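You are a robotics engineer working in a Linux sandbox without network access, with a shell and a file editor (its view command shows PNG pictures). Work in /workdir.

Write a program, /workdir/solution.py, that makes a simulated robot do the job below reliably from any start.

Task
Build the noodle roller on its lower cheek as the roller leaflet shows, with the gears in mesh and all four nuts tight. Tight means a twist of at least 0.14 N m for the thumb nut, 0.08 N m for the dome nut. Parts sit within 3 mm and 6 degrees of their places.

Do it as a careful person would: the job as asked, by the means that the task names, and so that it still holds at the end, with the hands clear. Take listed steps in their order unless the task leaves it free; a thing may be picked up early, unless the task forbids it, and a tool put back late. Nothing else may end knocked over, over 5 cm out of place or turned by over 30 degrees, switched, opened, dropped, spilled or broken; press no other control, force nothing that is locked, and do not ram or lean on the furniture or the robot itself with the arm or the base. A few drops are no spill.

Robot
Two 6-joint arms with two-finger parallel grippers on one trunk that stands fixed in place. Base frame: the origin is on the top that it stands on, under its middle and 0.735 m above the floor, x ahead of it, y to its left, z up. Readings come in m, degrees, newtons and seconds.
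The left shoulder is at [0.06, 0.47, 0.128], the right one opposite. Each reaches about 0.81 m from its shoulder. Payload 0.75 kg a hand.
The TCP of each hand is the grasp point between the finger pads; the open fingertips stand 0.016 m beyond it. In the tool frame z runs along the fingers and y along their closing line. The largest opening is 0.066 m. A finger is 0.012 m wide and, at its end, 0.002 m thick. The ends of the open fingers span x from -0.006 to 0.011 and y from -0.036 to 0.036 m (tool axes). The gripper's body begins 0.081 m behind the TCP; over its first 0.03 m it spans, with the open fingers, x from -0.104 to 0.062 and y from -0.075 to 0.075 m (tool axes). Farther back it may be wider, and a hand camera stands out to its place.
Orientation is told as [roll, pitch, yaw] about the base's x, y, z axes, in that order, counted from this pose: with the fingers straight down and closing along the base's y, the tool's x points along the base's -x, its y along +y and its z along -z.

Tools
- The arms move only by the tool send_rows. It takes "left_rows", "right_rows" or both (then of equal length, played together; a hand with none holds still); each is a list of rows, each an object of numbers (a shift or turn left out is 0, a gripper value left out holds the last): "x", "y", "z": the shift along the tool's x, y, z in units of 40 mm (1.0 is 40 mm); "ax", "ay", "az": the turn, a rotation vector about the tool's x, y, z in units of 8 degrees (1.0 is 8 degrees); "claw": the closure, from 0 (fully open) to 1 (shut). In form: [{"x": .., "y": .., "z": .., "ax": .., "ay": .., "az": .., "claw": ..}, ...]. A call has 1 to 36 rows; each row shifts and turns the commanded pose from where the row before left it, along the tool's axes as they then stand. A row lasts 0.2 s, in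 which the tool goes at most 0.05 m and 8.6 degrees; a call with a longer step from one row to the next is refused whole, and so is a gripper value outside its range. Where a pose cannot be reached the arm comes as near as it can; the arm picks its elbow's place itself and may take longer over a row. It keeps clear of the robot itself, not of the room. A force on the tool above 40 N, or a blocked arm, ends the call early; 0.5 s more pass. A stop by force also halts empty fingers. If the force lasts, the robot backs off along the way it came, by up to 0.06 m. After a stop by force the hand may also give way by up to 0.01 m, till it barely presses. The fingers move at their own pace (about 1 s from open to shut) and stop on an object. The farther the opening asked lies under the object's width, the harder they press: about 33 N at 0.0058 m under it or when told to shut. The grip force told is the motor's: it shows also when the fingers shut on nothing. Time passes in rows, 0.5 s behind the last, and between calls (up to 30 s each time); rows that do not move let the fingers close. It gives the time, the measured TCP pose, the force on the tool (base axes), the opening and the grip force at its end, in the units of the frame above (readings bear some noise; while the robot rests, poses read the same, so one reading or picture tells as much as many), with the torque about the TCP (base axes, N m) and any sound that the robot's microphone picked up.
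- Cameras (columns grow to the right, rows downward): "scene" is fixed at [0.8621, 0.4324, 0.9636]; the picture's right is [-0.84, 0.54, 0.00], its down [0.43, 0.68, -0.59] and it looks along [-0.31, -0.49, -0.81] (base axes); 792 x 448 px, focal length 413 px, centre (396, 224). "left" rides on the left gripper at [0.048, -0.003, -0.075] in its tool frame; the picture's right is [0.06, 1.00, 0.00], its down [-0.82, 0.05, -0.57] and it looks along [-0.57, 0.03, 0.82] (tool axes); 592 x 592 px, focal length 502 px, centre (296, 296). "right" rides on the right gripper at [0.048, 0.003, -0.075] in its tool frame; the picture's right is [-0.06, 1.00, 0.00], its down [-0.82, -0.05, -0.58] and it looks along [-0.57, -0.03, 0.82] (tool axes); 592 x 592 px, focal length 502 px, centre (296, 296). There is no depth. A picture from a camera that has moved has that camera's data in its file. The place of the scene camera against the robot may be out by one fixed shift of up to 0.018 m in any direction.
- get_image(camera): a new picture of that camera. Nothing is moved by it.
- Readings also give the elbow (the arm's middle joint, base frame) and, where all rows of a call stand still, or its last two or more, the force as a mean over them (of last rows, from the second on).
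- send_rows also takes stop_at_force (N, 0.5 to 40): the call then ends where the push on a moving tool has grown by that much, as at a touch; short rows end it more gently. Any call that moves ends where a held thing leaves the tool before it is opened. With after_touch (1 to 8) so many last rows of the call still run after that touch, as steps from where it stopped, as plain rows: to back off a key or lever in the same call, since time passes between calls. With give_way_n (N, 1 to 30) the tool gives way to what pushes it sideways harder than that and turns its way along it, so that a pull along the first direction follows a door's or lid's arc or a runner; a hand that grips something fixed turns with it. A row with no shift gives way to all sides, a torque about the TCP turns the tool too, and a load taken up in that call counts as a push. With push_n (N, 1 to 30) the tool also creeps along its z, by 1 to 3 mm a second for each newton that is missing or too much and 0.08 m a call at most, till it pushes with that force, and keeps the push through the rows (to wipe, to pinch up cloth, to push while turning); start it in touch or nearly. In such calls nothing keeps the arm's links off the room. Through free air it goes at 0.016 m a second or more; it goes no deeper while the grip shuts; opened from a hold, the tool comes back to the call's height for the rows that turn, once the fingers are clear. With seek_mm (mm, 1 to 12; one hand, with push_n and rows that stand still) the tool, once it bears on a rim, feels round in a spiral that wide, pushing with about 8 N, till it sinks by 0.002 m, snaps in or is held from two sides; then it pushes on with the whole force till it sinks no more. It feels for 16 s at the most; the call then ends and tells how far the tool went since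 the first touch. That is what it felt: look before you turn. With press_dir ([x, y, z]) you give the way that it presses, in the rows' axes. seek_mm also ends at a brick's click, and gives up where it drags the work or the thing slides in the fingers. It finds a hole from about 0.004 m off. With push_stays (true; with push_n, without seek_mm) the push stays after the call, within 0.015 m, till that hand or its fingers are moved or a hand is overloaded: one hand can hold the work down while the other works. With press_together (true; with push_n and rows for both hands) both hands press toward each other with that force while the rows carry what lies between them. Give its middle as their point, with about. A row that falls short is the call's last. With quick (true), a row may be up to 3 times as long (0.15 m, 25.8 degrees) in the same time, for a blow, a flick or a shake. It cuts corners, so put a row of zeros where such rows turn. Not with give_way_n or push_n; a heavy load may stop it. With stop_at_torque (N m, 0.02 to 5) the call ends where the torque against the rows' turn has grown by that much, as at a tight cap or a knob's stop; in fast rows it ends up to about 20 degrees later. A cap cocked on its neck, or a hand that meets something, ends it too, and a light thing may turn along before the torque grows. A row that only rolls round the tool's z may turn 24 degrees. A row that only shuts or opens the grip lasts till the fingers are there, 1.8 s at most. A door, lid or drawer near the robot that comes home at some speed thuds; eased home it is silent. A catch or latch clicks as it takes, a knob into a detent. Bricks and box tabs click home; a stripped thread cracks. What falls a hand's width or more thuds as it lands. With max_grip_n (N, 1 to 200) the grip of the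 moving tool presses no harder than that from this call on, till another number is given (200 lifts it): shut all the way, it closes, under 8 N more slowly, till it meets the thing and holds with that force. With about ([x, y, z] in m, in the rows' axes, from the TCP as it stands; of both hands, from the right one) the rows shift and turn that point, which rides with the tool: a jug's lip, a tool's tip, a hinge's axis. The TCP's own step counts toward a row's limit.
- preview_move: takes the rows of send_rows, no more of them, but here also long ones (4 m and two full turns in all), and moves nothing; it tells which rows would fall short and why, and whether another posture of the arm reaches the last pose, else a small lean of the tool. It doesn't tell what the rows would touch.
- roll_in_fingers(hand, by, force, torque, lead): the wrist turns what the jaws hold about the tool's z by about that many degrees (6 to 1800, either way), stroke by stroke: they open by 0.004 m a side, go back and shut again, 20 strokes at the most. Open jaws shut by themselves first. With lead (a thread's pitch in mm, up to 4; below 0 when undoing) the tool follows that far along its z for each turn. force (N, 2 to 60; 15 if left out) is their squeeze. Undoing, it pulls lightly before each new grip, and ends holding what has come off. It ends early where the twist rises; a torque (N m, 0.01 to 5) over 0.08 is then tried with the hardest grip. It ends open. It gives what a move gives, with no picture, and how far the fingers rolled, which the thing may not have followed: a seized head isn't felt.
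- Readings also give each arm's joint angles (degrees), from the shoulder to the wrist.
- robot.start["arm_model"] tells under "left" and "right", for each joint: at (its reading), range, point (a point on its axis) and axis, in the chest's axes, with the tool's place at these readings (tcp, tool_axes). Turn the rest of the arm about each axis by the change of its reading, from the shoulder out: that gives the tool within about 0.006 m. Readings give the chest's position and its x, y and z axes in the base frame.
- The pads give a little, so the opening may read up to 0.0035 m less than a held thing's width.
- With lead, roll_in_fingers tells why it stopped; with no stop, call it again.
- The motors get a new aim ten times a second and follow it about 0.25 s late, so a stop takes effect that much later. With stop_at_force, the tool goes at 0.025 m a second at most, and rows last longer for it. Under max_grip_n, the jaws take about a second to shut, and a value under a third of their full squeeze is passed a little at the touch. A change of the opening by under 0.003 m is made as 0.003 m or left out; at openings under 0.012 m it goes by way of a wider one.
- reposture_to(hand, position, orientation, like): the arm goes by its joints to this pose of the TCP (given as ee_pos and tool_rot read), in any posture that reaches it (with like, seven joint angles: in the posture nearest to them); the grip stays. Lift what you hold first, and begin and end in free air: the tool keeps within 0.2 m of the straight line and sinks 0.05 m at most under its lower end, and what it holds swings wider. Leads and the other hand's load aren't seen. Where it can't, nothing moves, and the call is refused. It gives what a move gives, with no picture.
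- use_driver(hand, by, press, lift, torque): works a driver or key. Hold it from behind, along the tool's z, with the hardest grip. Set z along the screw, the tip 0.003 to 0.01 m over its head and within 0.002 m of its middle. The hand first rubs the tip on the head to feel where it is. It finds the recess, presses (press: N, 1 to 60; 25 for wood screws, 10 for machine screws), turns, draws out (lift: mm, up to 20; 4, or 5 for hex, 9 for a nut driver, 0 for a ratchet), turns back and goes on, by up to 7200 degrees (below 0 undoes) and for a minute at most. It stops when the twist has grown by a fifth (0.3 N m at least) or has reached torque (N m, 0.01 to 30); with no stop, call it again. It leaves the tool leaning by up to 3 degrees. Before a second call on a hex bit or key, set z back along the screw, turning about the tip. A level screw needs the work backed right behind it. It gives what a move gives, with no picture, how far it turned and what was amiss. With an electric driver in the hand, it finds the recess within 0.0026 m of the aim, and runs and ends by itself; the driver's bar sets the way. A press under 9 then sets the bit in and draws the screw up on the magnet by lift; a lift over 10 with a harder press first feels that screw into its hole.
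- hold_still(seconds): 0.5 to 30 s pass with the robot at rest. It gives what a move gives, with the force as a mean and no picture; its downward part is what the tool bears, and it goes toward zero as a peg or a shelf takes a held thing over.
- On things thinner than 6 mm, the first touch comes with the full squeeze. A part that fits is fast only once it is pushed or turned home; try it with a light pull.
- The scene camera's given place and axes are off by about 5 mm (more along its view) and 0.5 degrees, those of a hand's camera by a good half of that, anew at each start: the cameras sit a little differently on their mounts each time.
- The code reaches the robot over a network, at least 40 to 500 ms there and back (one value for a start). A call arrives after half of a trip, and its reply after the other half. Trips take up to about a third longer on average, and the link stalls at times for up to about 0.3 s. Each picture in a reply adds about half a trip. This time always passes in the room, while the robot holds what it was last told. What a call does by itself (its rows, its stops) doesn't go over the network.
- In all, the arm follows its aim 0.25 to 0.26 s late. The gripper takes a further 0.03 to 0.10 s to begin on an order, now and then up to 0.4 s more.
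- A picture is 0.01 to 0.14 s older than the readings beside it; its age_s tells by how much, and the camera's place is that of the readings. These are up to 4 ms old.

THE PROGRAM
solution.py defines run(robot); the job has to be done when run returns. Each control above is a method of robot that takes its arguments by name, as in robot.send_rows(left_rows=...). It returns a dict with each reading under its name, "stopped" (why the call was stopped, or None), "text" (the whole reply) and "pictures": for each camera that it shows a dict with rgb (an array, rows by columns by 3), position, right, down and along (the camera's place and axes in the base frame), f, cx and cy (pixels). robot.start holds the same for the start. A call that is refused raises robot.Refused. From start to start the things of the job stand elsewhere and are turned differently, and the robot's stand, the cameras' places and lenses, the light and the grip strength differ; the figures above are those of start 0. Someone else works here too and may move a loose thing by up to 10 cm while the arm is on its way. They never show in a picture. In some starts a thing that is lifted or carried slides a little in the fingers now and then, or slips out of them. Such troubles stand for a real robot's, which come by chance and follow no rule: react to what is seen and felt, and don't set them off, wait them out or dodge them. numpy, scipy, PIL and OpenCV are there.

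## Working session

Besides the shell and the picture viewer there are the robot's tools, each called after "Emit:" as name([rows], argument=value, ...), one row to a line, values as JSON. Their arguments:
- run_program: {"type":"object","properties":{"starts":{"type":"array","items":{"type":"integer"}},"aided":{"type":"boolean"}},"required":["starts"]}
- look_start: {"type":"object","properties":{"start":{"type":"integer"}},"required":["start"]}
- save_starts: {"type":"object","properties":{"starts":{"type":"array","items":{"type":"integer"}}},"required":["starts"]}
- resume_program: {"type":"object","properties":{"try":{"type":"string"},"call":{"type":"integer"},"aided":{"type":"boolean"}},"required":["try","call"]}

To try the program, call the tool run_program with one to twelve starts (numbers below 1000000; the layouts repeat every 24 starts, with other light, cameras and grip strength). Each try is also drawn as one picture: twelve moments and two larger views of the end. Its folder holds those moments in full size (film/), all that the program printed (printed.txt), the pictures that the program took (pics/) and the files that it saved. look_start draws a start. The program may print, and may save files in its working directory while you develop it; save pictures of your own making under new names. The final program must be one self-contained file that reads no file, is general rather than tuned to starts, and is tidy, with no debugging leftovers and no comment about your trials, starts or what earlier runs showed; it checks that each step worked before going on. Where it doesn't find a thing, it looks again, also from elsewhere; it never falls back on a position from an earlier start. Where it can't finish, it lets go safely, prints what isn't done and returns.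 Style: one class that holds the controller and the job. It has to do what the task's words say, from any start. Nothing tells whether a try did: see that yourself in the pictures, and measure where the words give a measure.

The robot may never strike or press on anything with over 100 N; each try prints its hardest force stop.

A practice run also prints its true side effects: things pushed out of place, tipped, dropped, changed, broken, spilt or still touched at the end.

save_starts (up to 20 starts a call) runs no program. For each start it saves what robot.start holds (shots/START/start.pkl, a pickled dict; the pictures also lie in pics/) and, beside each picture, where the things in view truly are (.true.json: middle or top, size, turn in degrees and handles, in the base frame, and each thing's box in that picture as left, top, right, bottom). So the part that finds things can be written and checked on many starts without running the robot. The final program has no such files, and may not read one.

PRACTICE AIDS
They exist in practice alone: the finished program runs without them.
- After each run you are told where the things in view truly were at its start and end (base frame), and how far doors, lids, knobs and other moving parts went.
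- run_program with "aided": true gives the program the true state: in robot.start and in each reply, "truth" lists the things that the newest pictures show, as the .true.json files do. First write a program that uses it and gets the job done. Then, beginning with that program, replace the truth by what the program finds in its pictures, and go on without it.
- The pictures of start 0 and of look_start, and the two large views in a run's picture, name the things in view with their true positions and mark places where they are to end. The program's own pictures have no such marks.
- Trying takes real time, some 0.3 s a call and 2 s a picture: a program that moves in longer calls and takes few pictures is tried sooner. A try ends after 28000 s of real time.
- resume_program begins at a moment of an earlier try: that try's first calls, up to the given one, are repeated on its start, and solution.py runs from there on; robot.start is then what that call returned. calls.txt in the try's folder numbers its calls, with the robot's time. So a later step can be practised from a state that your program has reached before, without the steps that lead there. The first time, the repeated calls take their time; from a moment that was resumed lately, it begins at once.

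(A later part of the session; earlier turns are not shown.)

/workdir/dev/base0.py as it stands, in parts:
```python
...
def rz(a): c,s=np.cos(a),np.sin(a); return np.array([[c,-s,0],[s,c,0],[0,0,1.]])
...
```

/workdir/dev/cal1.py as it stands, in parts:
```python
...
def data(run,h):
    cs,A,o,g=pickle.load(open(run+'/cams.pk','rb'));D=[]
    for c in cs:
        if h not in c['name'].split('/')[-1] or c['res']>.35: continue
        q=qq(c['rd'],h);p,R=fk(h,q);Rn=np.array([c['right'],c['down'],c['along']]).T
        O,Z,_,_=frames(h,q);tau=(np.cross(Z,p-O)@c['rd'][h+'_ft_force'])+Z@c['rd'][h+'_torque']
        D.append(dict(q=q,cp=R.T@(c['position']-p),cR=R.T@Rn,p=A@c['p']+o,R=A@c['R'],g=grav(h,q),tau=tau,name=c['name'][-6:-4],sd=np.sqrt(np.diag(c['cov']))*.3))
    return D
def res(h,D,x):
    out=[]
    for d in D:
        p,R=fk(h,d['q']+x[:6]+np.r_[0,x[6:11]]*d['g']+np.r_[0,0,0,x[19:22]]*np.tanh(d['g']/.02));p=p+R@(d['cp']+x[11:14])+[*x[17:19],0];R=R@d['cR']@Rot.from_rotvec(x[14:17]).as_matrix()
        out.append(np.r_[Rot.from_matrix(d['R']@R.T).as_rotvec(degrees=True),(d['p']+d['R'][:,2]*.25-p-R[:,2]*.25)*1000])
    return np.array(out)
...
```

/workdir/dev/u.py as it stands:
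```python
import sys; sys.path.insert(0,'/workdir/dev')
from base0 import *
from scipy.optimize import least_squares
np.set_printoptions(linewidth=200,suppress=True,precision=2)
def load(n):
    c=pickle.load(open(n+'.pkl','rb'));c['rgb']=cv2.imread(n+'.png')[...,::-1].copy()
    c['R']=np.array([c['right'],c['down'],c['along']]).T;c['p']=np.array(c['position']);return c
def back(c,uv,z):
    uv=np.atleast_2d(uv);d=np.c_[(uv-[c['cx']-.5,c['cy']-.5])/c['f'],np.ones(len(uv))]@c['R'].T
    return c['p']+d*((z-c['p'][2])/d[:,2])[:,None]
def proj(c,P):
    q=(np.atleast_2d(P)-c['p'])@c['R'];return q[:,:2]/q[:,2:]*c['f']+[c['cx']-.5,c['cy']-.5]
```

```bash
cd /workdir
cat > tmp/t.py <<'E'
import sys; sys.path.insert(0,'dev')
from cal1 import *
import glob,json
OBS=[]
for run in ('runs/008_start2','runs/008_start3','runs/008_start4'):
    for h in('right','left'):
        D=data(run,h)[11:]
        sd=np.r_[[.05]*6,np.array([.003,.003,.003,.003,.0]),[.004]*3,[.005]*3,.01,.01,[.0]*3]
        x=least_squares(lambda x:np.r_[(res(h,D,x*sd)/[.06,.06,.03,.15,.15,.2]).ravel(),x],np.zeros(22),loss='soft_l1').x*sd
        c=dict(p=np.mean([d['cp'] for d in D],0)+x[11:14],R=D[0]['cR']@Rot.from_rotvec(x[14:17]).as_matrix(),f=502.5,cx=296,cy=296)
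        im=np.median([cv2.imread(f)[...,1] for f in sorted(glob.glob(f'{run}/{h}*.png'))[11:]],0).astype(np.float32)
        big=cv2.resize(im,None,fx=4,fy=4,interpolation=cv2.INTER_CUBIC);th=(np.median(im[200:260,250:340])+np.median(im[260:290,20:70]))/2
        cs=sorted(cv2.findContours((big<th).astype(np.uint8),cv2.RETR_EXTERNAL,cv2.CHAIN_APPROX_NONE)[0],key=cv2.contourArea)[-2:];cs.sort(key=lambda k:k[:,0,0].mean())
        out=[]
        for s,k in zip((-1,1),cs):
            k=(k[:,0]+.5)/4-.5;tip=k[np.argmin(k[:,0]*s)];top=k[np.argmin(k[:,1]+.5*s*k[:,0])]
            def line(m): v=cv2.fitLine(k[m].astype(np.float32),cv2.DIST_HUBER,0,.01,.01).ravel();return np.cross([v[2],v[3],1],[v[0],v[1],0])
            d=k-top;e=k-tip
            l1=line((d[:,0]*s>6)&(d[:,0]*s<70)&(d[:,1]<40));l2=line((d[:,1]>5)&(e[:,1]<-5)&(abs(e[:,0])<14));l3=line((e[:,1]>6)&(e[:,1]<90)&(e[:,0]*s<e[:,1]*.5+5))
            a=np.cross(l1,l2);b=np.cross(l2,l3);out.append((s,a[:2]/a[2],b[:2]/b[2],l1,l3))
        OBS.append((c,out))
def f(x,per=False):
    r=[]
    for i,(c,out) in enumerate(OBS):
        for s,a,b,l1,l3 in out:
            o=x[7+3*i:10+3*i]
            P=(np.array([[x[0],s*(33+x[3]),x[2]],[x[1],s*33,x[2]+x[6]],[x[0]+.32*10,s*(33+x[3]+x[4]*10),x[2]-10],[x[1]-x[5]*20,s*(33+.5),x[2]-20]])+o)/1000;u=proj(c,P)
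            r+=[*(u[0]-a),*(u[1]-b),l1@[*u[2],1],l3@[*u[3],1]]
    return np.r_[r,x[7:]*.3,x[3]*.5,x[6]*2]
o=least_squares(f,np.r_[8,-2,16,0,.44,.32,0,np.zeros(18)]);print(o.x[:7]);print(o.x[7:].reshape(-1,3).T);print(o.fun[:72].reshape(12,6).std(0),o.fun[:72].reshape(12,6).mean(0))
# leaflet in board frame
ims=[]
for s in range(0,24,2):
    T={t['name']:t for t in json.load(open(f'shots/{s}/pics/000_scene.true.json'))['things']};c=pickle.load(open(f'shots/{s}/start.pkl','rb'))['pictures']['scene'];c['R']=np.array([c['right'],c['down'],c['along']]).T;c['p']=np.array(c['position'])
    uc=np.array(T['upper cheek']['centre']);d=uc-T['short roller']['centre'];A=rz(np.arctan2(d[1],d[0])-np.arctan2(555,-3.5));o=uc-A@[.061,.2645,0];o[2]=0
    X,Y=np.mgrid[-300:350:2.5,-500:500:2.5];P=np.c_[X.ravel(),Y.ravel(),0*X.ravel()]/1000@A.T+o
    im=cv2.remap(c['rgb'],proj(c,P).reshape(*X.shape,2).astype(np.float32),None,1)[...,::-1].copy();im[::40,::2]=255;im[::2,::40]=255;ims.append(im)
    print(s,o[:2],[(A.T@(np.array(T[n]['centre'])-o)*1000)[:2].round() for n in('short roller','spacer sleeve')],end=';')
cv2.imwrite('tmp/a.jpg',np.vstack([np.hstack(ims[i*4:i*4+4]) for i in range(3)]))
E
python3 tmp/t.py
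```

```text
[ 7.93 -2.25 17.    0.05 -0.07  0.22 -0.02]
[[-0.39 -0.16  0.14 -0.06  0.25  0.22]
 [ 0.32 -0.26  0.28  0.12  0.09 -0.03]
 [ 0.92 -0.29  0.22 -0.19 -0.63 -0.03]]
[0.37 0.71 0.39 0.96 1.18 0.66] [ 0.26 -0.21  0.13 -0.02  0.16  0.03]
0 [ 0.47 -0.06] [array([  65., -291.]), array([ -30., -251.])];2 [ 0.49 -0.03] [array([  65., -291.]), array([ -30., -251.])];4 [0.41 0.04] [array([  65., -291.]), array([ -30., -251.])];6 [ 0.41 -0.03] [array([  64., -290.]), array([ -31., -251.])];8 [0.44 0.02] [array([  65., -291.]), array([ -30., -252.])];10 [ 0.39 -0.08] [array([  65., -291.]), array([ -30., -252.])];12 [ 0.46 -0.02] [array([  64., -290.]), array([ -31., -251.])];14 [0.4  0.07] [array([  65., -291.]), array([ -31., -252.])];16 [0.43 0.02] [array([  65., -291.]), array([ -31., -252.])];18 [ 0.42 -0.06] [array([  64., -290.]), array([ -31., -252.])];20 [0.44 0.05] [array([  65., -291.]), array([ -31., -251.])];22 [0.41 0.05] [array([  64., -290.]), array([ -31., -252.])];
```

View /workdir/tmp/a.jpg

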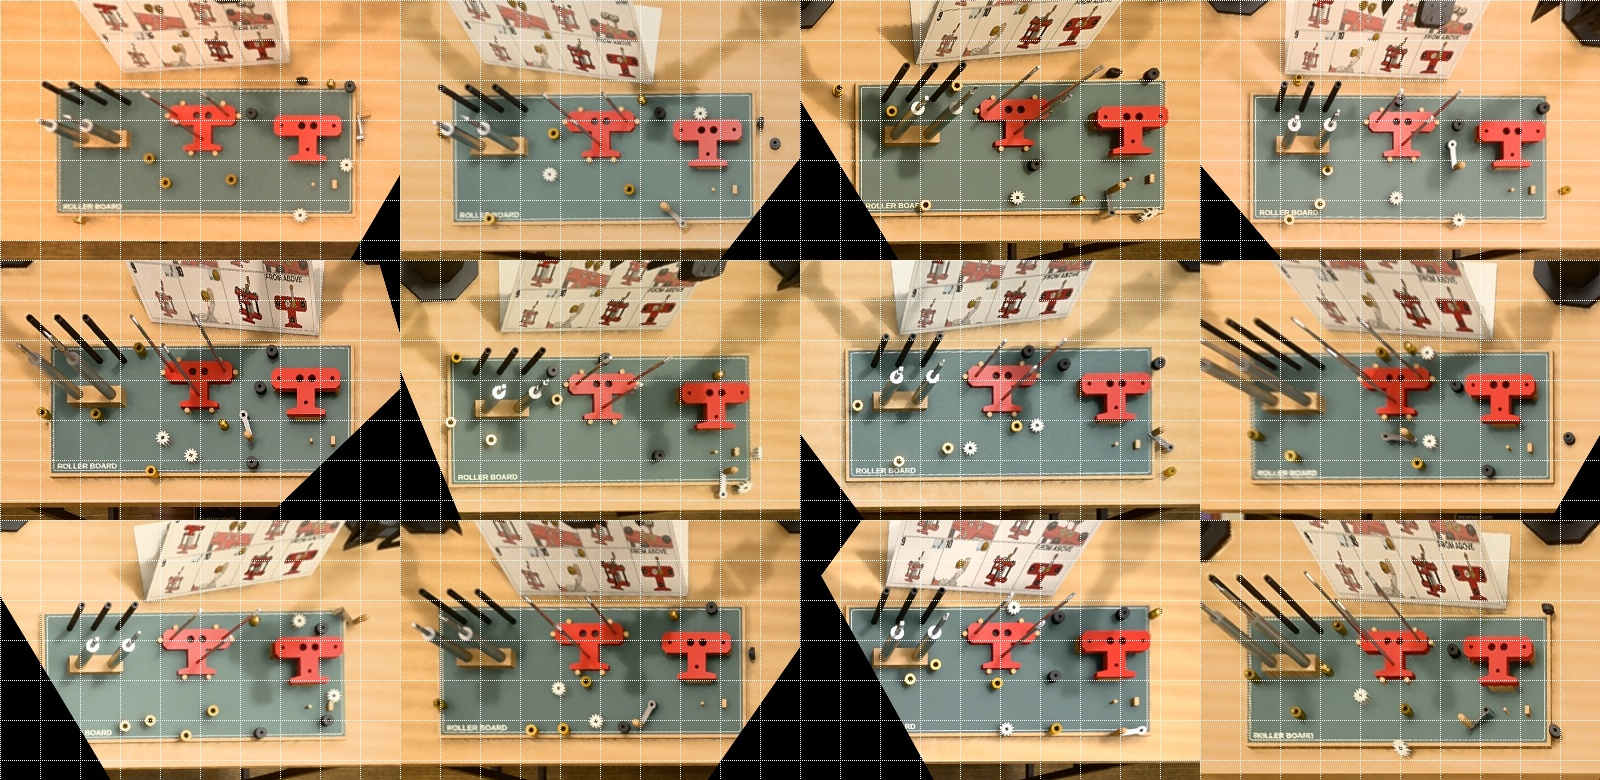

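```bash
cd /workdir; mkdir -p src; cat > src/a_geometry.py <<'E'
"""Builds the noodle roller with two tilted hands, by fitting part models to the hand cameras' pictures.

Poses are 4x4 matrices in metres, angles are degrees. The working frame is the roller board's: its origin
is on the table under the middle of the lower cheek's bush holes, and x points to the cheek's foot.
"""
from types import SimpleNamespace as Record

import cv2
import numpy as np
from scipy.optimize import least_squares
from scipy.spatial.transform import Rotation

MM = 1e-3
HANDS = ("left", "right")
SIDE = {"left": -1, "right": 1}


# ---------------------------------------------------------------- frames

def shift(x=0.0, y=0.0, z=0.0):
    x, y, z = np.broadcast_arrays(x, y, z)
    pose = np.tile(np.eye(4), x.shape + (1, 1))
    pose[..., 0, 3], pose[..., 1, 3], pose[..., 2, 3] = x, y, z
    return pose


def spin(axis, degrees):
    angle = np.radians(degrees)
    i, j = {"x": (1, 2), "y": (2, 0), "z": (0, 1)}[axis]
    pose = np.zeros(np.shape(angle) + (4, 4)) + np.eye(4)
    pose[..., i, i] = pose[..., j, j] = np.cos(angle)
    pose[..., j, i], pose[..., i, j] = np.sin(angle), -np.sin(angle)
    return pose


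def frame(axes, origin):
    pose = np.eye(4)
    pose[:3, :3], pose[:3, 3] = axes, origin
    return pose


def inverse(pose):
    return np.linalg.inv(pose)


def placed(pose, points):
    return np.asarray(points) @ pose[:3, :3].T + pose[:3, 3]


def twist(change):
    """The pose that a rotation vector (radians) and a shift make."""
    return frame(cv2.Rodrigues(np.array(change[:3], float))[0], change[3:])


def untwist(pose):
    return np.r_[Rotation.from_matrix(pose[:3, :3]).as_rotvec(), pose[:3, 3]]


def norm(vectors):
    return np.sqrt((np.asarray(vectors) ** 2).sum(-1))


def unit(vectors):
    return vectors / np.maximum(norm(vectors), 1e-12)[..., None]


def gap(a, b):
    """Distance and angle between two poses."""
    change = untwist(inverse(a) @ b)
    return norm(change[3:]), np.degrees(norm(change[:3]))


def heading(vector):
    return np.degrees(np.arctan2(vector[..., 1], vector[..., 0]))


def yaw_of(pose):
    return heading(pose[..., :3, 0])


def tilt_of(pose):
    return np.degrees(np.arccos(np.clip(pose[..., 2, 2], -1, 1)))


def wrapped(angle, period=360.0):
    return (angle + period / 2) % period - period / 2


def leaning(azimuth, lean):
    """Fingers down, swung out toward the azimuth; with a positive lean the camera is on the upper side."""
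    return spin("z", azimuth) @ spin("y", 180.0 - np.asarray(lean)) @ spin("z", 180.0)


def grid(*ranges):
    return [values.ravel() for values in np.meshgrid(*ranges, indexing="ij")]


# ---------------------------------------------------------------- the arm

UPPER_ARM, FOREARM, HAND_LENGTH, ELBOW_CROOK = 0.30587, 0.3, 0.19975, 11.226
JOINT_LOW = np.array([-110, -70, 27, -125, 16, -171])
JOINT_HIGH = np.array([110, 67, 160, 125, 122, 171])
DEAD_BAND = np.array([0.18, 0.68, 0.5, 0.15, 0.12, 0.3])
LEAST_MOTION = np.array([0.025, 0.025, 0.035, 0.1, 0.07, 0.2])
FULL_OPENING = 0.0662
FINGERTIP = np.array([2.8, 0, 16.8]) * MM


def forward(arm, joints):
    """Tool pose in the base frame for six joint angles."""
    q = np.moveaxis(np.asarray(joints, float), -1, 0)
    side = SIDE[arm.hand]
    elbow = shift(*arm.shoulder) @ spin("z", side * q[0]) @ spin("y", q[1] + ELBOW_CROOK) @ shift(z=UPPER_ARM)
    wrist = elbow @ spin("y", q[2] - ELBOW_CROOK) @ shift(z=FOREARM)
    return wrist @ spin("z", side * q[3]) @ spin("y", q[4]) @ spin("z", side * q[5]) @ shift(z=HAND_LENGTH)


def backward(arm, pose):
    """Joint angles for tool poses in the base frame; out of reach, the elbow comes out straight."""
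    side = SIDE[arm.hand]
    wrist = pose[..., :3, 3] - HAND_LENGTH * pose[..., :3, 2] - arm.shoulder
    bend = np.arccos(np.clip((norm(wrist) ** 2 - UPPER_ARM ** 2 - FOREARM ** 2) / (2 * UPPER_ARM * FOREARM), -1, 1))
    lift = np.arctan2(norm(wrist[..., :2]), wrist[..., 2])
    lift = np.degrees(lift - np.arctan2(FOREARM * np.sin(bend), UPPER_ARM + FOREARM * np.cos(bend)))
    swing, bend = heading(wrist), np.degrees(bend)
    rest = np.swapaxes(spin("z", swing) @ spin("y", lift + bend), -1, -2) @ pose
    roll = np.degrees(np.arctan2(rest[..., 2, 1], -rest[..., 2, 0]))
    return np.stack([side * swing, lift - ELBOW_CROOK, bend + ELBOW_CROOK, side * heading(rest[..., :3, 2]),
                     tilt_of(rest), side * roll], -1)


def joint_margin(joints):
    return np.minimum(joints - JOINT_LOW, JOINT_HIGH - joints).min(-1)


def box_points(low, high, spacing=11):
    """Points over the faces of a box; all in mm."""
    ranges = [np.linspace(a, b, 2 + int((b - a) / spacing)) for a, b in zip(low, high)]
    points = np.stack(grid(*ranges), 1)
    return points[((points == low) | (points == high)).any(1)]


def finger_points():
    """Points over the finger on the +y side of shut jaws, in mm."""
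    points = []
    for back in (0, 3, 6, 10, 15, 21, 28, 37, 48, 59, 69, 80):
        half = 5 + 0.22 * back + 0.0014 * back ** 2 if back < 75 else 20
        for x in np.linspace(-half, half, 3 + int(half / 7)):
            points += [(2.8 + x, y, 16.8 - back) for y in (0, min(1 + 0.44 * back, 23))]
    return np.array(points)


FINGER = finger_points() * MM
HAND_BODY = np.vstack([
    box_points((-16, -75, -101), (19, 75, -76)),
    box_points((19, -35, -106), (35, 35, -95)),
    box_points((-26, -30, -215), (26, 30, -101), 15),
    box_points((-68, -17, -135), (-26, 17, -108), 14),
    placed(shift(-85, 0, -105) @ spin("y", 25), box_points((-20, -27, -13), (20, 27, 13))),
    placed(shift(52.5, 0, -84) @ spin("y", -35), box_points((-8, -11, -8), (8, 11, 8))),
]) * MM
HAND_MARGIN = np.r_[np.tile(np.clip(0.05 * (FINGERTIP[2] - FINGER[:, 2]), 0, 3 * MM), 2), [4 * MM] * len(HAND_BODY)]


def hand_points(opening):
    finger = FINGER + (0, opening / 2, 0)
    return np.vstack([finger, finger * (1, -1, 1), HAND_BODY])


# ---------------------------------------------------------------- solids

def block(low, high):
    """A box between two corners given in mm."""
    low, high = np.array(low) * MM, np.array(high) * MM
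    return Record(pose=shift(*(low + high) / 2), half=(high - low) / 2, round=False)


def drum(radius, bottom, top, x=0, y=0):
    """An upright cylinder given in mm."""
    return Record(pose=shift(x * MM, y * MM, (bottom + top) * MM / 2),
                  half=np.array([radius, radius, (top - bottom) / 2]) * MM, round=True)


def solids_at(pose, solids):
    return [Record(pose=pose @ solid.pose, half=solid.half, round=solid.round) for solid in solids]


def distances(points, solid):
    local = np.abs((points - solid.pose[:3, 3]) @ solid.pose[:3, :3])
    if solid.round:
        beyond = np.stack([np.hypot(local[..., 0], local[..., 1]), local[..., 2]], -1) - solid.half[1:]
    else:
        beyond = local - solid.half
    return norm(np.maximum(beyond, 0)) + np.minimum(beyond.max(-1), 0)


def clearance(points, margins, solids, enough=0.015):
    """The least room that balls round the points have to the table and the solids."""
    room = min(enough, (points[:, 2] - margins).min())
    if not solids:
        return room
    poses = np.array([solid.pose for solid in solids])
    extent = (np.abs(poses[:, :3, :3]) @ np.array([solid.half for solid in solids])[..., None])[..., 0]
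    extent += enough + np.max(margins)
    near = ((poses[:, :3, 3] + extent > points.min(0)) & (poses[:, :3, 3] - extent < points.max(0))).all(1)
    for index in np.flatnonzero(near):
        room = min(room, (distances(points, solids[index]) - margins).min())
    return room


def hidden(points, eye, solids, skin=0.3 * MM):
    """Which points the solids hide from the eye."""
    if not solids or not len(points):
        return np.zeros(len(points), bool)
    poses = np.array([solid.pose for solid in solids])
    half = np.array([solid.half for solid in solids])[:, None] - skin
    rounded = np.array([solid.round for solid in solids])[:, None]
    start = (points - poses[:, None, :3, 3]) @ poses[:, :3, :3]
    ray = (eye - points) @ poses[:, :3, :3] + 1e-12
    first, second = (-half - start) / ray, (half - start) / ray
    enter, leave = np.minimum(first, second).max(-1), np.maximum(first, second).min(-1)
    a = (ray[..., :2] ** 2).sum(-1)
    b = (ray[..., :2] * start[..., :2]).sum(-1)
    root = np.sqrt(np.maximum(b * b - a * ((start[..., :2] ** 2).sum(-1) - half[..., 0] ** 2), 0))
    enter = np.where(rounded, np.maximum(enter, (-b - root) / a), enter)
    leave = np.where(rounded, np.minimum(leave, (root - b) / a), leave)
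    return (np.minimum(leave, 1) > np.maximum(enter, 0)).any(0)
E
cat > src/b_shapes.py <<'E'


# ---------------------------------------------------------------- the kit (mm)

def circle(radius, x=0, y=0, count=40):
    angle = np.linspace(0, 2 * np.pi, count, endpoint=False)
    return np.c_[x + radius * np.cos(angle), y + radius * np.sin(angle)]


def rectangle(x0, x1, y0, y1):
    return np.array([(x0, y0), (x1, y0), (x1, y1), (x0, y1)], float)


def square(side):
    return rectangle(-side / 2, side / 2, -side / 2, side / 2)


def edge(a, b, face, other_face, sharp, spacing):
    """Samples of an edge: place, direction, both faces' normals, whether it is a crease, length."""
    length = norm(b - a)
    count = max(1, round(length / spacing))
    return [np.r_[(a + (b - a) * (k + 0.5) / count) * MM, unit(b - a), face, other_face, sharp, length * MM / count]
            for k in range(count)]


def loft(levels, spacing=1.6, ends=(True, True)):
    """Edges of a body through anticlockwise outlines, each given with its height."""
    rings = [np.c_[outline, np.full(len(outline), height)] for outline, height in levels]
    walls = [unit(np.cross(np.roll(low + high, -1, 0) - low - high, high - low)) for low, high in zip(rings, rings[1:])]
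    up = np.tile([0.0, 0, 1], (len(rings[0]), 1))
    faces = [-up] + walls + [up]
    samples = []
    for k, ring in enumerate(rings):
        wanted = ends[0] if k == 0 else ends[1] or k < len(walls)
        for i, corner in enumerate(ring):
            if wanted:
                below, above = faces[k][i], faces[k + 1][i]
                samples += edge(corner, ring[(i + 1) % len(ring)], below, above, below @ above < 0.5, spacing)
            if k < len(walls):
                before, after = walls[k][i - 1], walls[k][i]
                samples += edge(corner, rings[k + 1][i], before, after, before @ after < 0.1, spacing)
    return samples


def prism(outline, bottom, top, **options):
    return loft([(outline, bottom), (outline, top)], **options)


def mouth(outline, height, facing, spacing=1.6):
    """Edges of a hole's rim in a face that looks up (1) or down (-1)."""
    ring, face = np.c_[outline, np.full(len(outline), height)][::-1], (0, 0, facing)
    return [sample for a, b in zip(ring, np.roll(ring, -1, 0)) for sample in edge(a, b, face, face, True, spacing)]


def gear_outline():
    tooth = [(11.4, -9.5), (14.4, -6.6), (16.7, -2.4), (16.7, 2.4), (14.4, 6.6), (11.4, 9.5)]
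    return np.array([(radius * np.cos(angle), radius * np.sin(angle)) for middle in np.arange(TOOTH_PHASE, 360, 30)
                     for radius, offset in tooth for angle in [np.radians(middle + offset)]])


def shape(edges, solids, **traits):
    corners = np.vstack([solid.pose[:3, 3] + sign * solid.half for solid in solids for sign in (-1, 1)])
    return Record(edges=np.array(edges), solids=solids, middle=(corners.min(0) + corners.max(0)) / 2, **traits)


def roller_shape(square_top, thread_top=None):
    edges = (prism(circle(14), 12, 96, spacing=3) + prism(circle(6, count=24), 96, 122)
             + prism(square(8.2), 122, square_top))
    solids = [drum(6, 0, 12), drum(14, 12, 96), drum(6, 96, 122), block((-4.1, -4.1, 122), (4.1, 4.1, square_top))]
    if thread_top:
        edges += loft([(circle(3, count=16), square_top), (circle(3, count=16), thread_top - 1),
                       (circle(2, count=16), thread_top)], ends=(False, True))
        solids.append(drum(3, square_top, thread_top))
    return shape(edges, solids)


TOOTH_PHASE = 0.0
BOARD_TOP = 12 * MM
RODS = [(0, 64), (0, -64), (56, 0)]
AXLES = [(0, 14.4), (0, -14.4)]
ROD_TOP = 132
CHEEK_SIDE = [(86, 46), (76, 46), (70, 21), (24, 21), (24, 72), (14, 82), (-14, 82), (-24, 72)]
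CHEEK_OUTLINE = np.array(CHEEK_SIDE + [(x, -y) for x, y in CHEEK_SIDE[::-1]], float)
CHEEK_SOLIDS = [block((-24, -72, 0), (24, 72, 10)), block((-14, -82, 0), (14, 82, 10)),
                block((24, -21, 0), (76, 21, 10)), block((76, -46, 0), (86, 46, 10))]
CHEEK_EDGES = prism(CHEEK_OUTLINE, 0, 10, spacing=2.5, ends=(False, True))

SHAPES = {
    "lower cheek": shape(CHEEK_EDGES, CHEEK_SOLIDS + [drum(4, 10, ROD_TOP, *rod) for rod in RODS]),
    "upper cheek": shape(CHEEK_EDGES, CHEEK_SOLIDS),
    "bush": shape(
        prism(circle(12.5), 9, 16) + loft([(circle(7.6), 0), (circle(8.5), 1), (circle(8.5), 9)])
        + mouth(circle(6.5, count=24), 15, 1) + mouth(circle(6.5, count=24), 0, -1),
        [drum(12.5, 9, 16), drum(8.5, 0.7, 9)]),
    "thumb nut": shape(
        prism(circle(13.2), 3, 15) + prism(circle(8, count=24), 0, 3)
        + mouth(circle(4.2, count=16), 15, 1) + mouth(circle(4.2, count=16), 0, -1),
        [drum(13.2, 3, 15), drum(8, 0, 3)]),
    "dome nut": shape(
        loft([(circle(radius), height) for radius, height in ((10, 0), (10, 10), (8.8, 13), (6.3, 16), (2.5, 17.8))])
        + mouth(circle(3.2, count=16), 0, -1),
        [drum(10, 0, 10), drum(6, 10, 16)]),
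    "gear": shape(
        prism(gear_outline(), 0, 10) + mouth(square(8.8), 10, 1) + mouth(square(8.8), 0, -1),
        [drum(15, 0, 10)]),
    "crank": shape(
        prism(circle(9), 0, 15) + prism(rectangle(7, 57, -6, 6), 11, 15)
        + loft([(circle(radius, 56), height) for radius, height in ((4, 15), (8, 20), (8, 41), (4, 46))])
        + mouth(square(8.8), 15, 1) + mouth(square(8.8), 0, -1),
        [drum(9, 0, 15), block((7, -6, 11), (57, 6, 15)), drum(8, 20, 41, 56), drum(4, 15, 46, 56)]),
    "sleeve": shape(
        prism(circle(8, count=32), 0, 99, spacing=3) + mouth(circle(4.6, count=16), 99, 1)
        + mouth(circle(4.6, count=16), 0, -1), [drum(8, 0, 99)]),
    "short roller": roller_shape(134),
    "long roller": roller_shape(148, 159),
    "leaflet": shape(
        mouth(rectangle(-297, 0, -210, 210), 0, 1, spacing=8), [block((-297, -210, -4), (0, 210, 0))]),
}
BOARD_LINE = np.array(mouth(rectangle(-65.2, 235.2, -365, 365), 12, 1, spacing=5))
BOARD = block((-80, -380, 0), (250, 380, 12))
FIXTURES = [BOARD, block((45, -315, 12), (85, -185, 26)), drum(4, 12, 25, 165, 275), block((155, 320, 12), (175, 330, 25)),
            block((0, 190, 12), (125, 202, 26)), block((0, 328, 12), (125, 340, 26)),
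            *[drum(5.5, 12, 21, x, side * y) for x, y in ((91.5, 30), (-30, 50), (0, 88)) for side in (-1, 1)]]
KIT_PLACES = [("lower cheek", (0, 0, 12)), ("upper cheek", (30, 264.5, 26)), ("long roller", (65, -210.5, 14)),
              ("short roller", (65, -290.5, 14)), ("sleeve", (-30, -191, 12)), ("sleeve", (-30, -251, 12)),
              ("sleeve", (-30, -311, 12))]
LEAFLET_SLOPE = 62.0
E
cat > src/c_vision.py <<'E'


# ---------------------------------------------------------------- pictures

def picture_pose(picture):
    axes = Rotation.from_matrix(np.array([picture["right"], picture["down"], picture["along"]]).T)
    return frame(axes.as_matrix(), picture["position"])


def make_view(picture, pose):
    rgb = np.ascontiguousarray(picture["rgb"], np.uint8)
    return Record(rgb=rgb, pose=pose, focal=picture["f"], centre=np.array([picture["cx"], picture["cy"]]) - 0.5,
                  free=np.ones(rgb.shape[:2], np.uint8))


def project(view, points):
    local = (points - view.pose[:3, 3]) @ view.pose[:3, :3]
    return local[..., :2] / np.maximum(local[..., 2:], 5 * MM) * view.focal + view.centre


def sample(image, pixels, method=cv2.INTER_LINEAR):
    """The image's values at pixel places of any shape; zero outside of it."""
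    if not pixels.size:
        return np.zeros(pixels.shape[:-1] + image.shape[2:], image.dtype)
    table = np.clip(pixels, -9, 9999).astype(np.float32).reshape(-1, pixels.shape[-2], 2)
    return cv2.remap(image, table, None, method).reshape(pixels.shape[:-1] + image.shape[2:])


def in_sight(view, points, blockers=()):
    seen = sample(view.free, project(view, points), cv2.INTER_NEAREST) > 0
    seen[seen] = ~hidden(points[seen], view.pose[:3, 3], blockers)
    return seen


def mask_fingers(view, mount, opening):
    camera = Record(pose=mount, focal=view.focal, centre=view.centre)
    finger = FINGER + (0, opening / 2, 0)
    for side in (-1, 1):
        for low, high in ((-0.035, 1), (-0.055, -0.03)):
            piece = finger[(finger[:, 2] > low) & (finger[:, 2] < high)] * (1, side, 1)
            cv2.fillConvexPoly(view.free, cv2.convexHull(project(camera, piece).round().astype(np.int32)), 0)
    view.free = cv2.erode(view.free, np.ones((11, 11)), borderValue=0)


def blurred(image, sigma):
    return cv2.GaussianBlur(image.astype(np.float32), (0, 0), sigma)


def tones(view, sigma=0.8):
    """Colours on a scale on which an edge is about as strong in the shade as in the light."""
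    return np.log(blurred(view.rgb, sigma) + 20)


def redness(view):
    red, green, blue = cv2.split(blurred(view.rgb, 0.8))
    return np.clip((red - 2 * green + blue) / (red + 30), 0, 0.3) / 0.3


def white_line(view):
    """How much brighter than the mat around it each pixel is."""
    image = blurred(view.rgb, 0.8)
    red, green, blue = cv2.split(cv2.morphologyEx(image, cv2.MORPH_OPEN, np.ones((9, 9))))
    return blurred(np.log((image[..., 2] + 20) / (blue + 20)) * ((red < 1.1 * green) & (blue > 0.7 * green)), 1.2)


def outline_in(view, edges, pose, blockers=(), rim_only=False):
    """Those edge samples of a model that show in a view, with their pixels and outward normals."""
    sight = placed(inverse(pose), view.pose[:3, 3]) - edges[:, :3]
    first, second = (sight * edges[:, 6:9]).sum(1) > 0, (sight * edges[:, 9:12]).sum(1) > 0
    rim = first != second
    shown = np.flatnonzero(rim if rim_only else rim | (first & (edges[:, 12] > 0)))
    shown = shown[in_sight(view, placed(pose, edges[shown, :3]), blockers)]
    edges = edges[shown]
    pixels = project(view, placed(pose, edges[:, :3]))
    along = project(view, placed(pose, edges[:, :3] + edges[:, 3:6] * edges[:, 13:])) - pixels
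    normals = unit(along[:, ::-1] * (1, -1))
    outward = project(view, placed(pose, edges[:, :3] + (edges[:, 6:9] + edges[:, 9:12]) * MM)) - pixels
    normals[(normals * outward).sum(1) < 0] *= -1
    return Record(points=edges[:, :3], pixels=pixels, normals=normals, lengths=norm(along), rim=rim[shown])


def snap(image, outline, reach, ridge=False):
    """For each sample, how far along its normal the nearest strong edge (or ridge) lies, and its strength."""
    steps = np.arange(-reach - 1, reach + 1.1, 0.5)
    profile = sample(image, outline.pixels[:, None] + outline.normals[:, None] * steps[:, None], cv2.INTER_CUBIC)
    response = profile[:, 1:-1] if ridge else profile[:, :-2] - profile[:, 2:]
    if response.ndim == 3:
        response = norm(response)
    before, here, after = response[:, :-2], response[:, 1:-1], response[:, 2:]
    peaks = np.maximum(here, 0) * ((here >= before) & (here > after))
    best = (np.sqrt(peaks) * np.exp(-(steps[2:-2] / reach) ** 2)).argmax(1)
    rows = np.arange(len(best))
    before, here, after = before[rows, best], here[rows, best], after[rows, best]
    fine = 0.25 * (before - after) / np.minimum(before - 2 * here + after, -1e-6)
    return steps[best + 2] + np.clip(fine, -0.25, 0.25), peaks[rows, best]


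def fit_pose(pose, pivot, spread, measure, reaches):
    """Moves a pose so that its model meets measured edges; returns it with the information gained.

    spread: how far it may turn about (degrees) and move along (mm) the pivot frame's axes.
    measure(pose, reach) yields (view, outline, offsets, weights).
    """
    prior = np.diag(1 / np.r_[np.radians(spread[:3]), np.array(spread[3:]) * MM] ** 2)
    start, change, information = inverse(pivot) @ pose, np.zeros(6), np.zeros((6, 6))
    for reach in reaches:
        slopes, offsets, weights = [np.zeros((0, 6))], [[]], [[]]
        for view, outline, offset, weight in measure(pose, reach):
            points = placed(pose, outline.points)
            local = (points - view.pose[:3, 3]) @ view.pose[:3, :3]
            pull = np.c_[outline.normals, -(outline.normals * local[:, :2]).sum(1) / local[:, 2]]
            pull = (pull * view.focal / local[:, 2:]) @ view.pose[:3, :3].T @ pivot[:3, :3]
            slopes.append(np.c_[np.cross(placed(inverse(pivot), points) - change[3:], pull), pull])
            offsets.append(offset)
            weights.append(weight)
        slopes, offsets, weights = np.vstack(slopes), np.concatenate(offsets), np.concatenate(weights)
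        step = np.zeros(6)
        for scale in reach * np.array([1, 0.5, 0.3, 0.25]):
            trust = weights / (1 + ((offsets - slopes @ step) / scale) ** 2) ** 2 / (0.5 * reach) ** 2
            information = slopes.T @ (slopes * trust[:, None])
            step = np.linalg.solve(information + prior, slopes.T @ (trust * offsets) - prior @ change)
        change += step
        pose = pivot @ twist(change) @ start
    return pose, information


def slide(image, outline, reach, step):
    """The pixel shift at which the image falls off most across an outline, and the sum of that fall."""
    shifts = np.stack(grid(*[np.arange(-reach, reach + 1, step)] * 2), 1)[:, None]
    across = outline.normals * step
    fall = sample(image, outline.pixels - across + shifts) - sample(image, outline.pixels + across + shifts)
    best = fall.sum(1).argmax()
    return shifts[best, 0], fall[best].sum()


def locate_camera(view, cheeks, blockers, doubt):
    """The camera's pose by the board's white line and the cheeks, with its information in the camera's axes.

    doubt is how many degrees the view's pose may be off.
    """
    red, line, crisp = redness(view), white_line(view), np.ascontiguousarray(tones(view)[..., 0])
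    cheek_edges = np.vstack([np.c_[placed(pose, CHEEK[:, :3]), (CHEEK[:, 3:12].reshape(-1, 3) @ pose[:3, :3].T)
                                   .reshape(-1, 9), CHEEK[:, 12:]] for pose in cheeks])
    board = np.eye(4)
    if doubt > 2:
        soft, wide = blurred(red, 3), Record(**{**vars(view), "free": np.ones_like(view.free)})
        for reach, step in ((120, 5), (20, 2)):
            trials = []
            for roll in (-7.5, -5, -2.5, 0, 2.5, 5, 7.5):
                rolled = view.pose @ spin("z", roll) @ inverse(view.pose) @ board
                (right, down), score = slide(soft, outline_in(wide, cheek_edges, rolled), reach, step)
                aside = twist(np.r_[-down, right, 0, 0, 0, 0] / (1.06 * view.focal))
                trials.append((score, view.pose @ aside @ inverse(view.pose) @ rolled))
            board = max(trials, key=lambda trial: trial[0])[1]

    def measure(pose, reach):
        outline = outline_in(view, cheek_edges, pose, solids_at(pose, blockers), rim_only=reach < 10)
        offsets, strength = snap(red if reach > 3 else crisp, outline, reach)
        yield view, outline, offsets, np.clip(strength / 0.1, 0, 1) ** 2
        if reach < 10:
            outline = outline_in(view, BOARD_LINE, pose, solids_at(pose, blockers))
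            offsets, strength = snap(line, outline, 4 * reach if reach > 5 else reach, ridge=True)
            yield view, outline, offsets, np.clip(strength / 0.15, 0, 1) ** 2 * (strength > 0.04)

    reaches = (14, 10, 10, 9, 9, 6, 5, 3, 2, 2) if doubt > 2 else (9, 9, 6, 5, 3, 2, 2)
    board, information = fit_pose(board, view.pose, [doubt] * 3 + [4 * doubt] * 3, measure, reaches)
    return inverse(board) @ view.pose, information


CHEEK = SHAPES["upper cheek"].edges


def locate_mount(view, mount):
    """Where the camera truly sits on the hand, from the open fingertips in its picture."""
    samples = []
    for side in (-1, 1):
        near, far = (FINGERTIP / MM + (x, side * FULL_OPENING / MM / 2, 0) for x in (5.1, -5.1))
        for a, b, out in ((near, far, (0, -side, 0)), (far, far + (-4.6, side * 0.5, -20), (0, -side, 0)),
                          (near, near + FINGER_RIDGE * (1, side, 1), (1, 0, 0))):
            samples += edge(a, b, out, out, True, 0.6)
    samples = np.array(samples)
    camera = Record(pose=mount, focal=view.focal, centre=view.centre)
    darkness = -blurred(view.rgb[..., 1], 0.8) / 100

    def outline_at(pose):
        pixels = project(camera, placed(pose, samples[:, :3]))
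        normals = unit(project(camera, placed(pose, samples[:, :3] + samples[:, 3:6] * MM)) - pixels)[:, ::-1] * (1, -1)
        outward = project(camera, placed(pose, samples[:, :3] + samples[:, 6:9] * MM)) - pixels
        return Record(points=samples[:, :3], pixels=pixels, normals=normals * np.sign((normals * outward).sum(1))[:, None])

    def measure(pose, reach):
        outline = outline_at(pose)
        offsets, strength = snap(darkness, outline, reach)
        yield camera, outline, offsets, np.clip(strength / 0.1, 0, 1) ** 2

    (right, down), _ = slide(blurred(darkness, 4), outline_at(np.eye(4)), 54, 6)
    guess = shift(*mount[:3, :3] @ (right, down, 0) * 0.1 / view.focal)
    fingers, _ = fit_pose(guess, shift(*FINGERTIP), [0.01] * 3 + [5] * 3, measure, (20, 14, 8, 4, 2, 2))
    return inverse(fingers) @ mount


FINGER_RIDGE = np.array([2.6, 5.3, -12])


def plan_view(view, image, height, xs, ys):
    """The image as seen from above, on a level plane."""
    x, y = np.meshgrid(xs, ys, indexing="ij")
    return sample(image, project(view, np.stack([x, y, np.full_like(x, height)], -1)))


def find_board(view):
    """The board's pose in the frame of the scene camera's given pose, and how well it matches (0 to 1)."""
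    cell = 4 * MM
    xs, ys = np.arange(0.05, 1.0, cell), np.arange(-0.72, 0.72, cell)
    red, green, blue = cv2.split(blurred(view.rgb, 0.8))
    mat = plan_view(view, np.clip((1.17 - red / (green + 1)) * 8, 0, 1) * (green > 35), BOARD_TOP, xs, ys)
    paint = plan_view(view, redness(view), 0.028, xs, ys)
    best = (-np.inf, None)
    for yaw in np.arange(-24, 24.1, 1.5):
        def drawn(*outlines):
            image = np.zeros((121, 221), np.float32)
            for outline in outlines:
                cells = (outline - (85, 0)) @ spin("z", yaw)[:2, :2].T * MM / cell + (60, 110)
                cv2.fillPoly(image, [(cells[:, ::-1] * 8).round().astype(np.int32)], 1, shift=3)
            return image

        cheeks = drawn(*[CHEEK_OUTLINE + place[:2] for kind, place in KIT_PLACES if "cheek" in kind])
        score = (cv2.matchTemplate(paint, cheeks, cv2.TM_CCOEFF_NORMED)
                 + cv2.matchTemplate(mat, drawn(rectangle(-70, 240, -370, 370)) - cheeks, cv2.TM_CCOEFF_NORMED)) / 2
        row, column = np.unravel_index(score.argmax(), score.shape)
        if score[row, column] > best[0]:
            best = score[row, column], shift(xs[row + 60], ys[column + 110]) @ spin("z", yaw) @ shift(-85 * MM)
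    return best[1], best[0]


def find_leaflet(view):
    """The pose of the leaflet that leans behind the board."""
    red, _, blue = cv2.split(blurred(view.rgb, 1))
    paper = blurred(np.clip(blue / (red + 1) - 0.55, 0, 0.25) * np.clip(blue / 60 - 1, 0, 1), 1.5)
    edges, best = SHAPES["leaflet"].edges, (-np.inf, None)
    inward = np.cross(edges[:, 3:6], (0, 0, 1)) * 5 * MM
    x, y = grid(np.arange(-0.22, -0.08, 3 * MM), np.arange(-0.12, 0.12, 4 * MM))
    places = np.c_[x, y, 0 * x][:, None]
    for yaw in range(-20, 21):
        pose = spin("z", yaw) @ spin("y", LEAFLET_SLOPE)
        inside, outside = (sample(paper, project(view, placed(pose, edges[:, :3] + sign * inward) + places))
                           for sign in (1, -1))
        score = (inside - outside).sum(1)
        if score.max() > best[0]:
            best = score.max(), shift(*places[score.argmax(), 0]) @ pose
    return best[1], best[0]
E
cat > dev/lib.py <<'E'
import glob,pickle,json,sys,time,os
for _f in sorted(glob.glob('/workdir/src/*.py')): exec(compile(open(_f).read(),_f,'exec')) if not _f.endswith('_part.py') else None
np.set_printoptions(linewidth=200,suppress=True,precision=2)
def dots(im,px,col=(255,0,0),sc=1,o=(0,0),r=10):
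    for u in px: cv2.circle(im,tuple((((u-o+.5)*sc-.5)*16).astype(int).tolist()),r,col,-1,16,4)
def mont(ims,cols,out='/workdir/tmp/a.jpg'):
    H=max(i.shape[0] for i in ims);W=max(i.shape[1] for i in ims);g=np.zeros((-(-len(ims)//cols)*H,cols*W,3),np.uint8)
    for k,i in enumerate(ims): g[k//cols*H:k//cols*H+i.shape[0],k%cols*W:k%cols*W+i.shape[1]]=i
    cv2.imwrite(out,g)
def label(im,t,y=12): cv2.putText(im,t,(2,y),0,.4,(0,0,0),3);cv2.putText(im,t,(2,y),0,.4,(0,255,255),1);return im
def truth(s):
    th=json.load(open(f'/workdir/shots/{s%24}/pics/000_scene.true.json'))['things'];T={t['name']:t for t in th}
    uc=np.array(T['upper cheek']['centre']);d=uc-T['short roller']['centre'];B=spin('z',heading(d)-heading(np.array([-3.5,555])));o=uc-placed(B,[.061,.2645,0])
    return shift(o[0],o[1])@B,th
E
cat > tmp/t.py <<'E'
exec(open('dev/lib.py').read())
ims=[]
for s in range(24):
    pic=pickle.load(open(f'shots/{s}/start.pkl','rb'))['pictures']['scene'];v=make_view(pic,picture_pose(pic));t=time.time()
    B,sc=find_board(v);cam=v.pose;v.pose=inverse(B)@cam
    v.pose,I=locate_camera(v,[shift(*np.array(p)*MM) for k,p in KIT_PLACES[:2]],[],1)
    B2=cam@inverse(v.pose);r=[]
    for LEAFLET_SLOPE in ((52,55,58,60,62,65) if s<6 else (60,)): L,ls=find_leaflet(v);r.append((ls,LEAFLET_SLOPE,L))
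    ls,sl,L=max(r,key=lambda a:a[0]);e=untwist(inverse(truth(s)[0])@B2)
    print(s,round(sc,2),np.degrees(e[:3]),e[3:]*1e3,'leaf',round(ls,1),sl,L[:2,3]*1e3,round(yaw_of(L)),round(time.time()-t,1))
    if s<6:
        im=v.rgb[...,::-1].copy();dots(im,project(v,BOARD_LINE[::2,:3]));dots(im,project(v,placed(L,SHAPES['leaflet'].edges[:,:3])));ims.append(im[:,100:660])
mont(ims,3)
E
python3 tmp/t.py
```

```text
0 0.87 [-0.14 -0.15 -0.05] [-8.39  9.84 -7.06] leaf 11.7 60 [-130.    0.] 4 9.4
1 0.85 [0.06 0.29 1.07] [-5.63 -5.98  2.29] leaf 19.1 60 [-136.  -24.] -6 9.7
2 0.89 [ 0.31 -0.15  0.5 ] [12.16 10.22 -0.43] leaf 18.1 55 [-130.  -96.] -8 10.1
3 0.87 [-0.15 -0.15  0.8 ] [  5.15 -11.44   9.46] leaf 16.6 55 [-136. -100.] 1 10.0
4 0.86 [0.32 0.28 0.57] [-7.28  9.68  7.5 ] leaf 19.6 60 [-148.  -12.] 4 10.2
5 0.83 [-0.39 -0.25  0.72] [15.92  5.33  5.12] leaf 11.0 60 [-121.  -44.] 2 10.4
6 0.87 [-0.47  0.56  0.16] [  4.5    2.74 -16.18] leaf 22.0 60 [-127.  -84.] -2 1.8
7 0.83 [-0.53  0.86  1.64] [14.02 -4.87  9.6 ] leaf 18.4 60 [-130.   40.] 3 1.8
8 0.84 [ 0.22 -0.03  0.09] [-5.66  6.23 -2.56] leaf 21.5 60 [-130.   76.] -5 1.8
9 0.87 [ 0.11 -0.06  0.35] [  9.14 -15.37  -4.72] leaf 21.9 60 [-142.   32.] -8 1.9
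10 0.89 [ 0.01 -0.09  0.6 ] [16.08 -5.14 -3.25] leaf 18.8 60 [-148.  -32.] 0 1.8
11 0.84 [-0.13  0.63  0.75] [-6.78  5.82  5.24] leaf 18.8 60 [-112.   -8.] 0 1.8
12 0.86 [-0.17  0.36  0.83] [  6.79 -13.64  10.23] leaf 17.4 60 [-136.  -36.] 4 1.8
13 0.79 [-0.3   0.42  0.48] [-0.49  0.69  4.41] leaf 25.2 60 [-115.    8.] -3 1.8
14 0.82 [-0.4  -0.36  0.44] [15.43  7.02  3.08] leaf 22.1 60 [-130.   12.] -4 1.8
15 0.86 [-0.37  0.52  0.65] [-1.84  3.84 -8.23] leaf 17.5 60 [-148.  -32.] 6 1.8
16 0.88 [-0.18  0.31  1.06] [  5.56 -20.38  -1.51] leaf 21.1 60 [-139.   92.] 7 1.8
17 0.82 [-0.34  0.94  1.5 ] [ -0.59 -21.69  -1.26] leaf 25.4 60 [-121.  -64.] -4 1.8
18 0.87 [-0.04 -0.04  0.13] [ -0.52 -13.77   5.71] leaf 24.2 60 [-109.   24.] 0 1.8
19 0.87 [ 0.08 -0.04  1.18] [-7.93 -7.28 -8.8 ] leaf 23.5 60 [-130.   20.] 5 1.7
20 0.79 [-0.23  0.19  0.7 ] [-7.89 -8.7  -2.9 ] leaf 23.6 60 [-118.  -68.] -4 1.8
21 0.88 [-0.05  0.27  0.66] [-13.31  -4.26   3.17] leaf 17.7 60 [-136.    0.] -6 1.8
22 0.81 [-0.14 -0.13  0.15] [22.72 -0.57 -1.71] leaf 21.3 60 [-118.   52.] -4 1.7
23 0.84 [-0.12 -0.34  0.81] [14.41 10.96  0.6 ] leaf 20.2 60 [-133.   12.] 4 1.7
```

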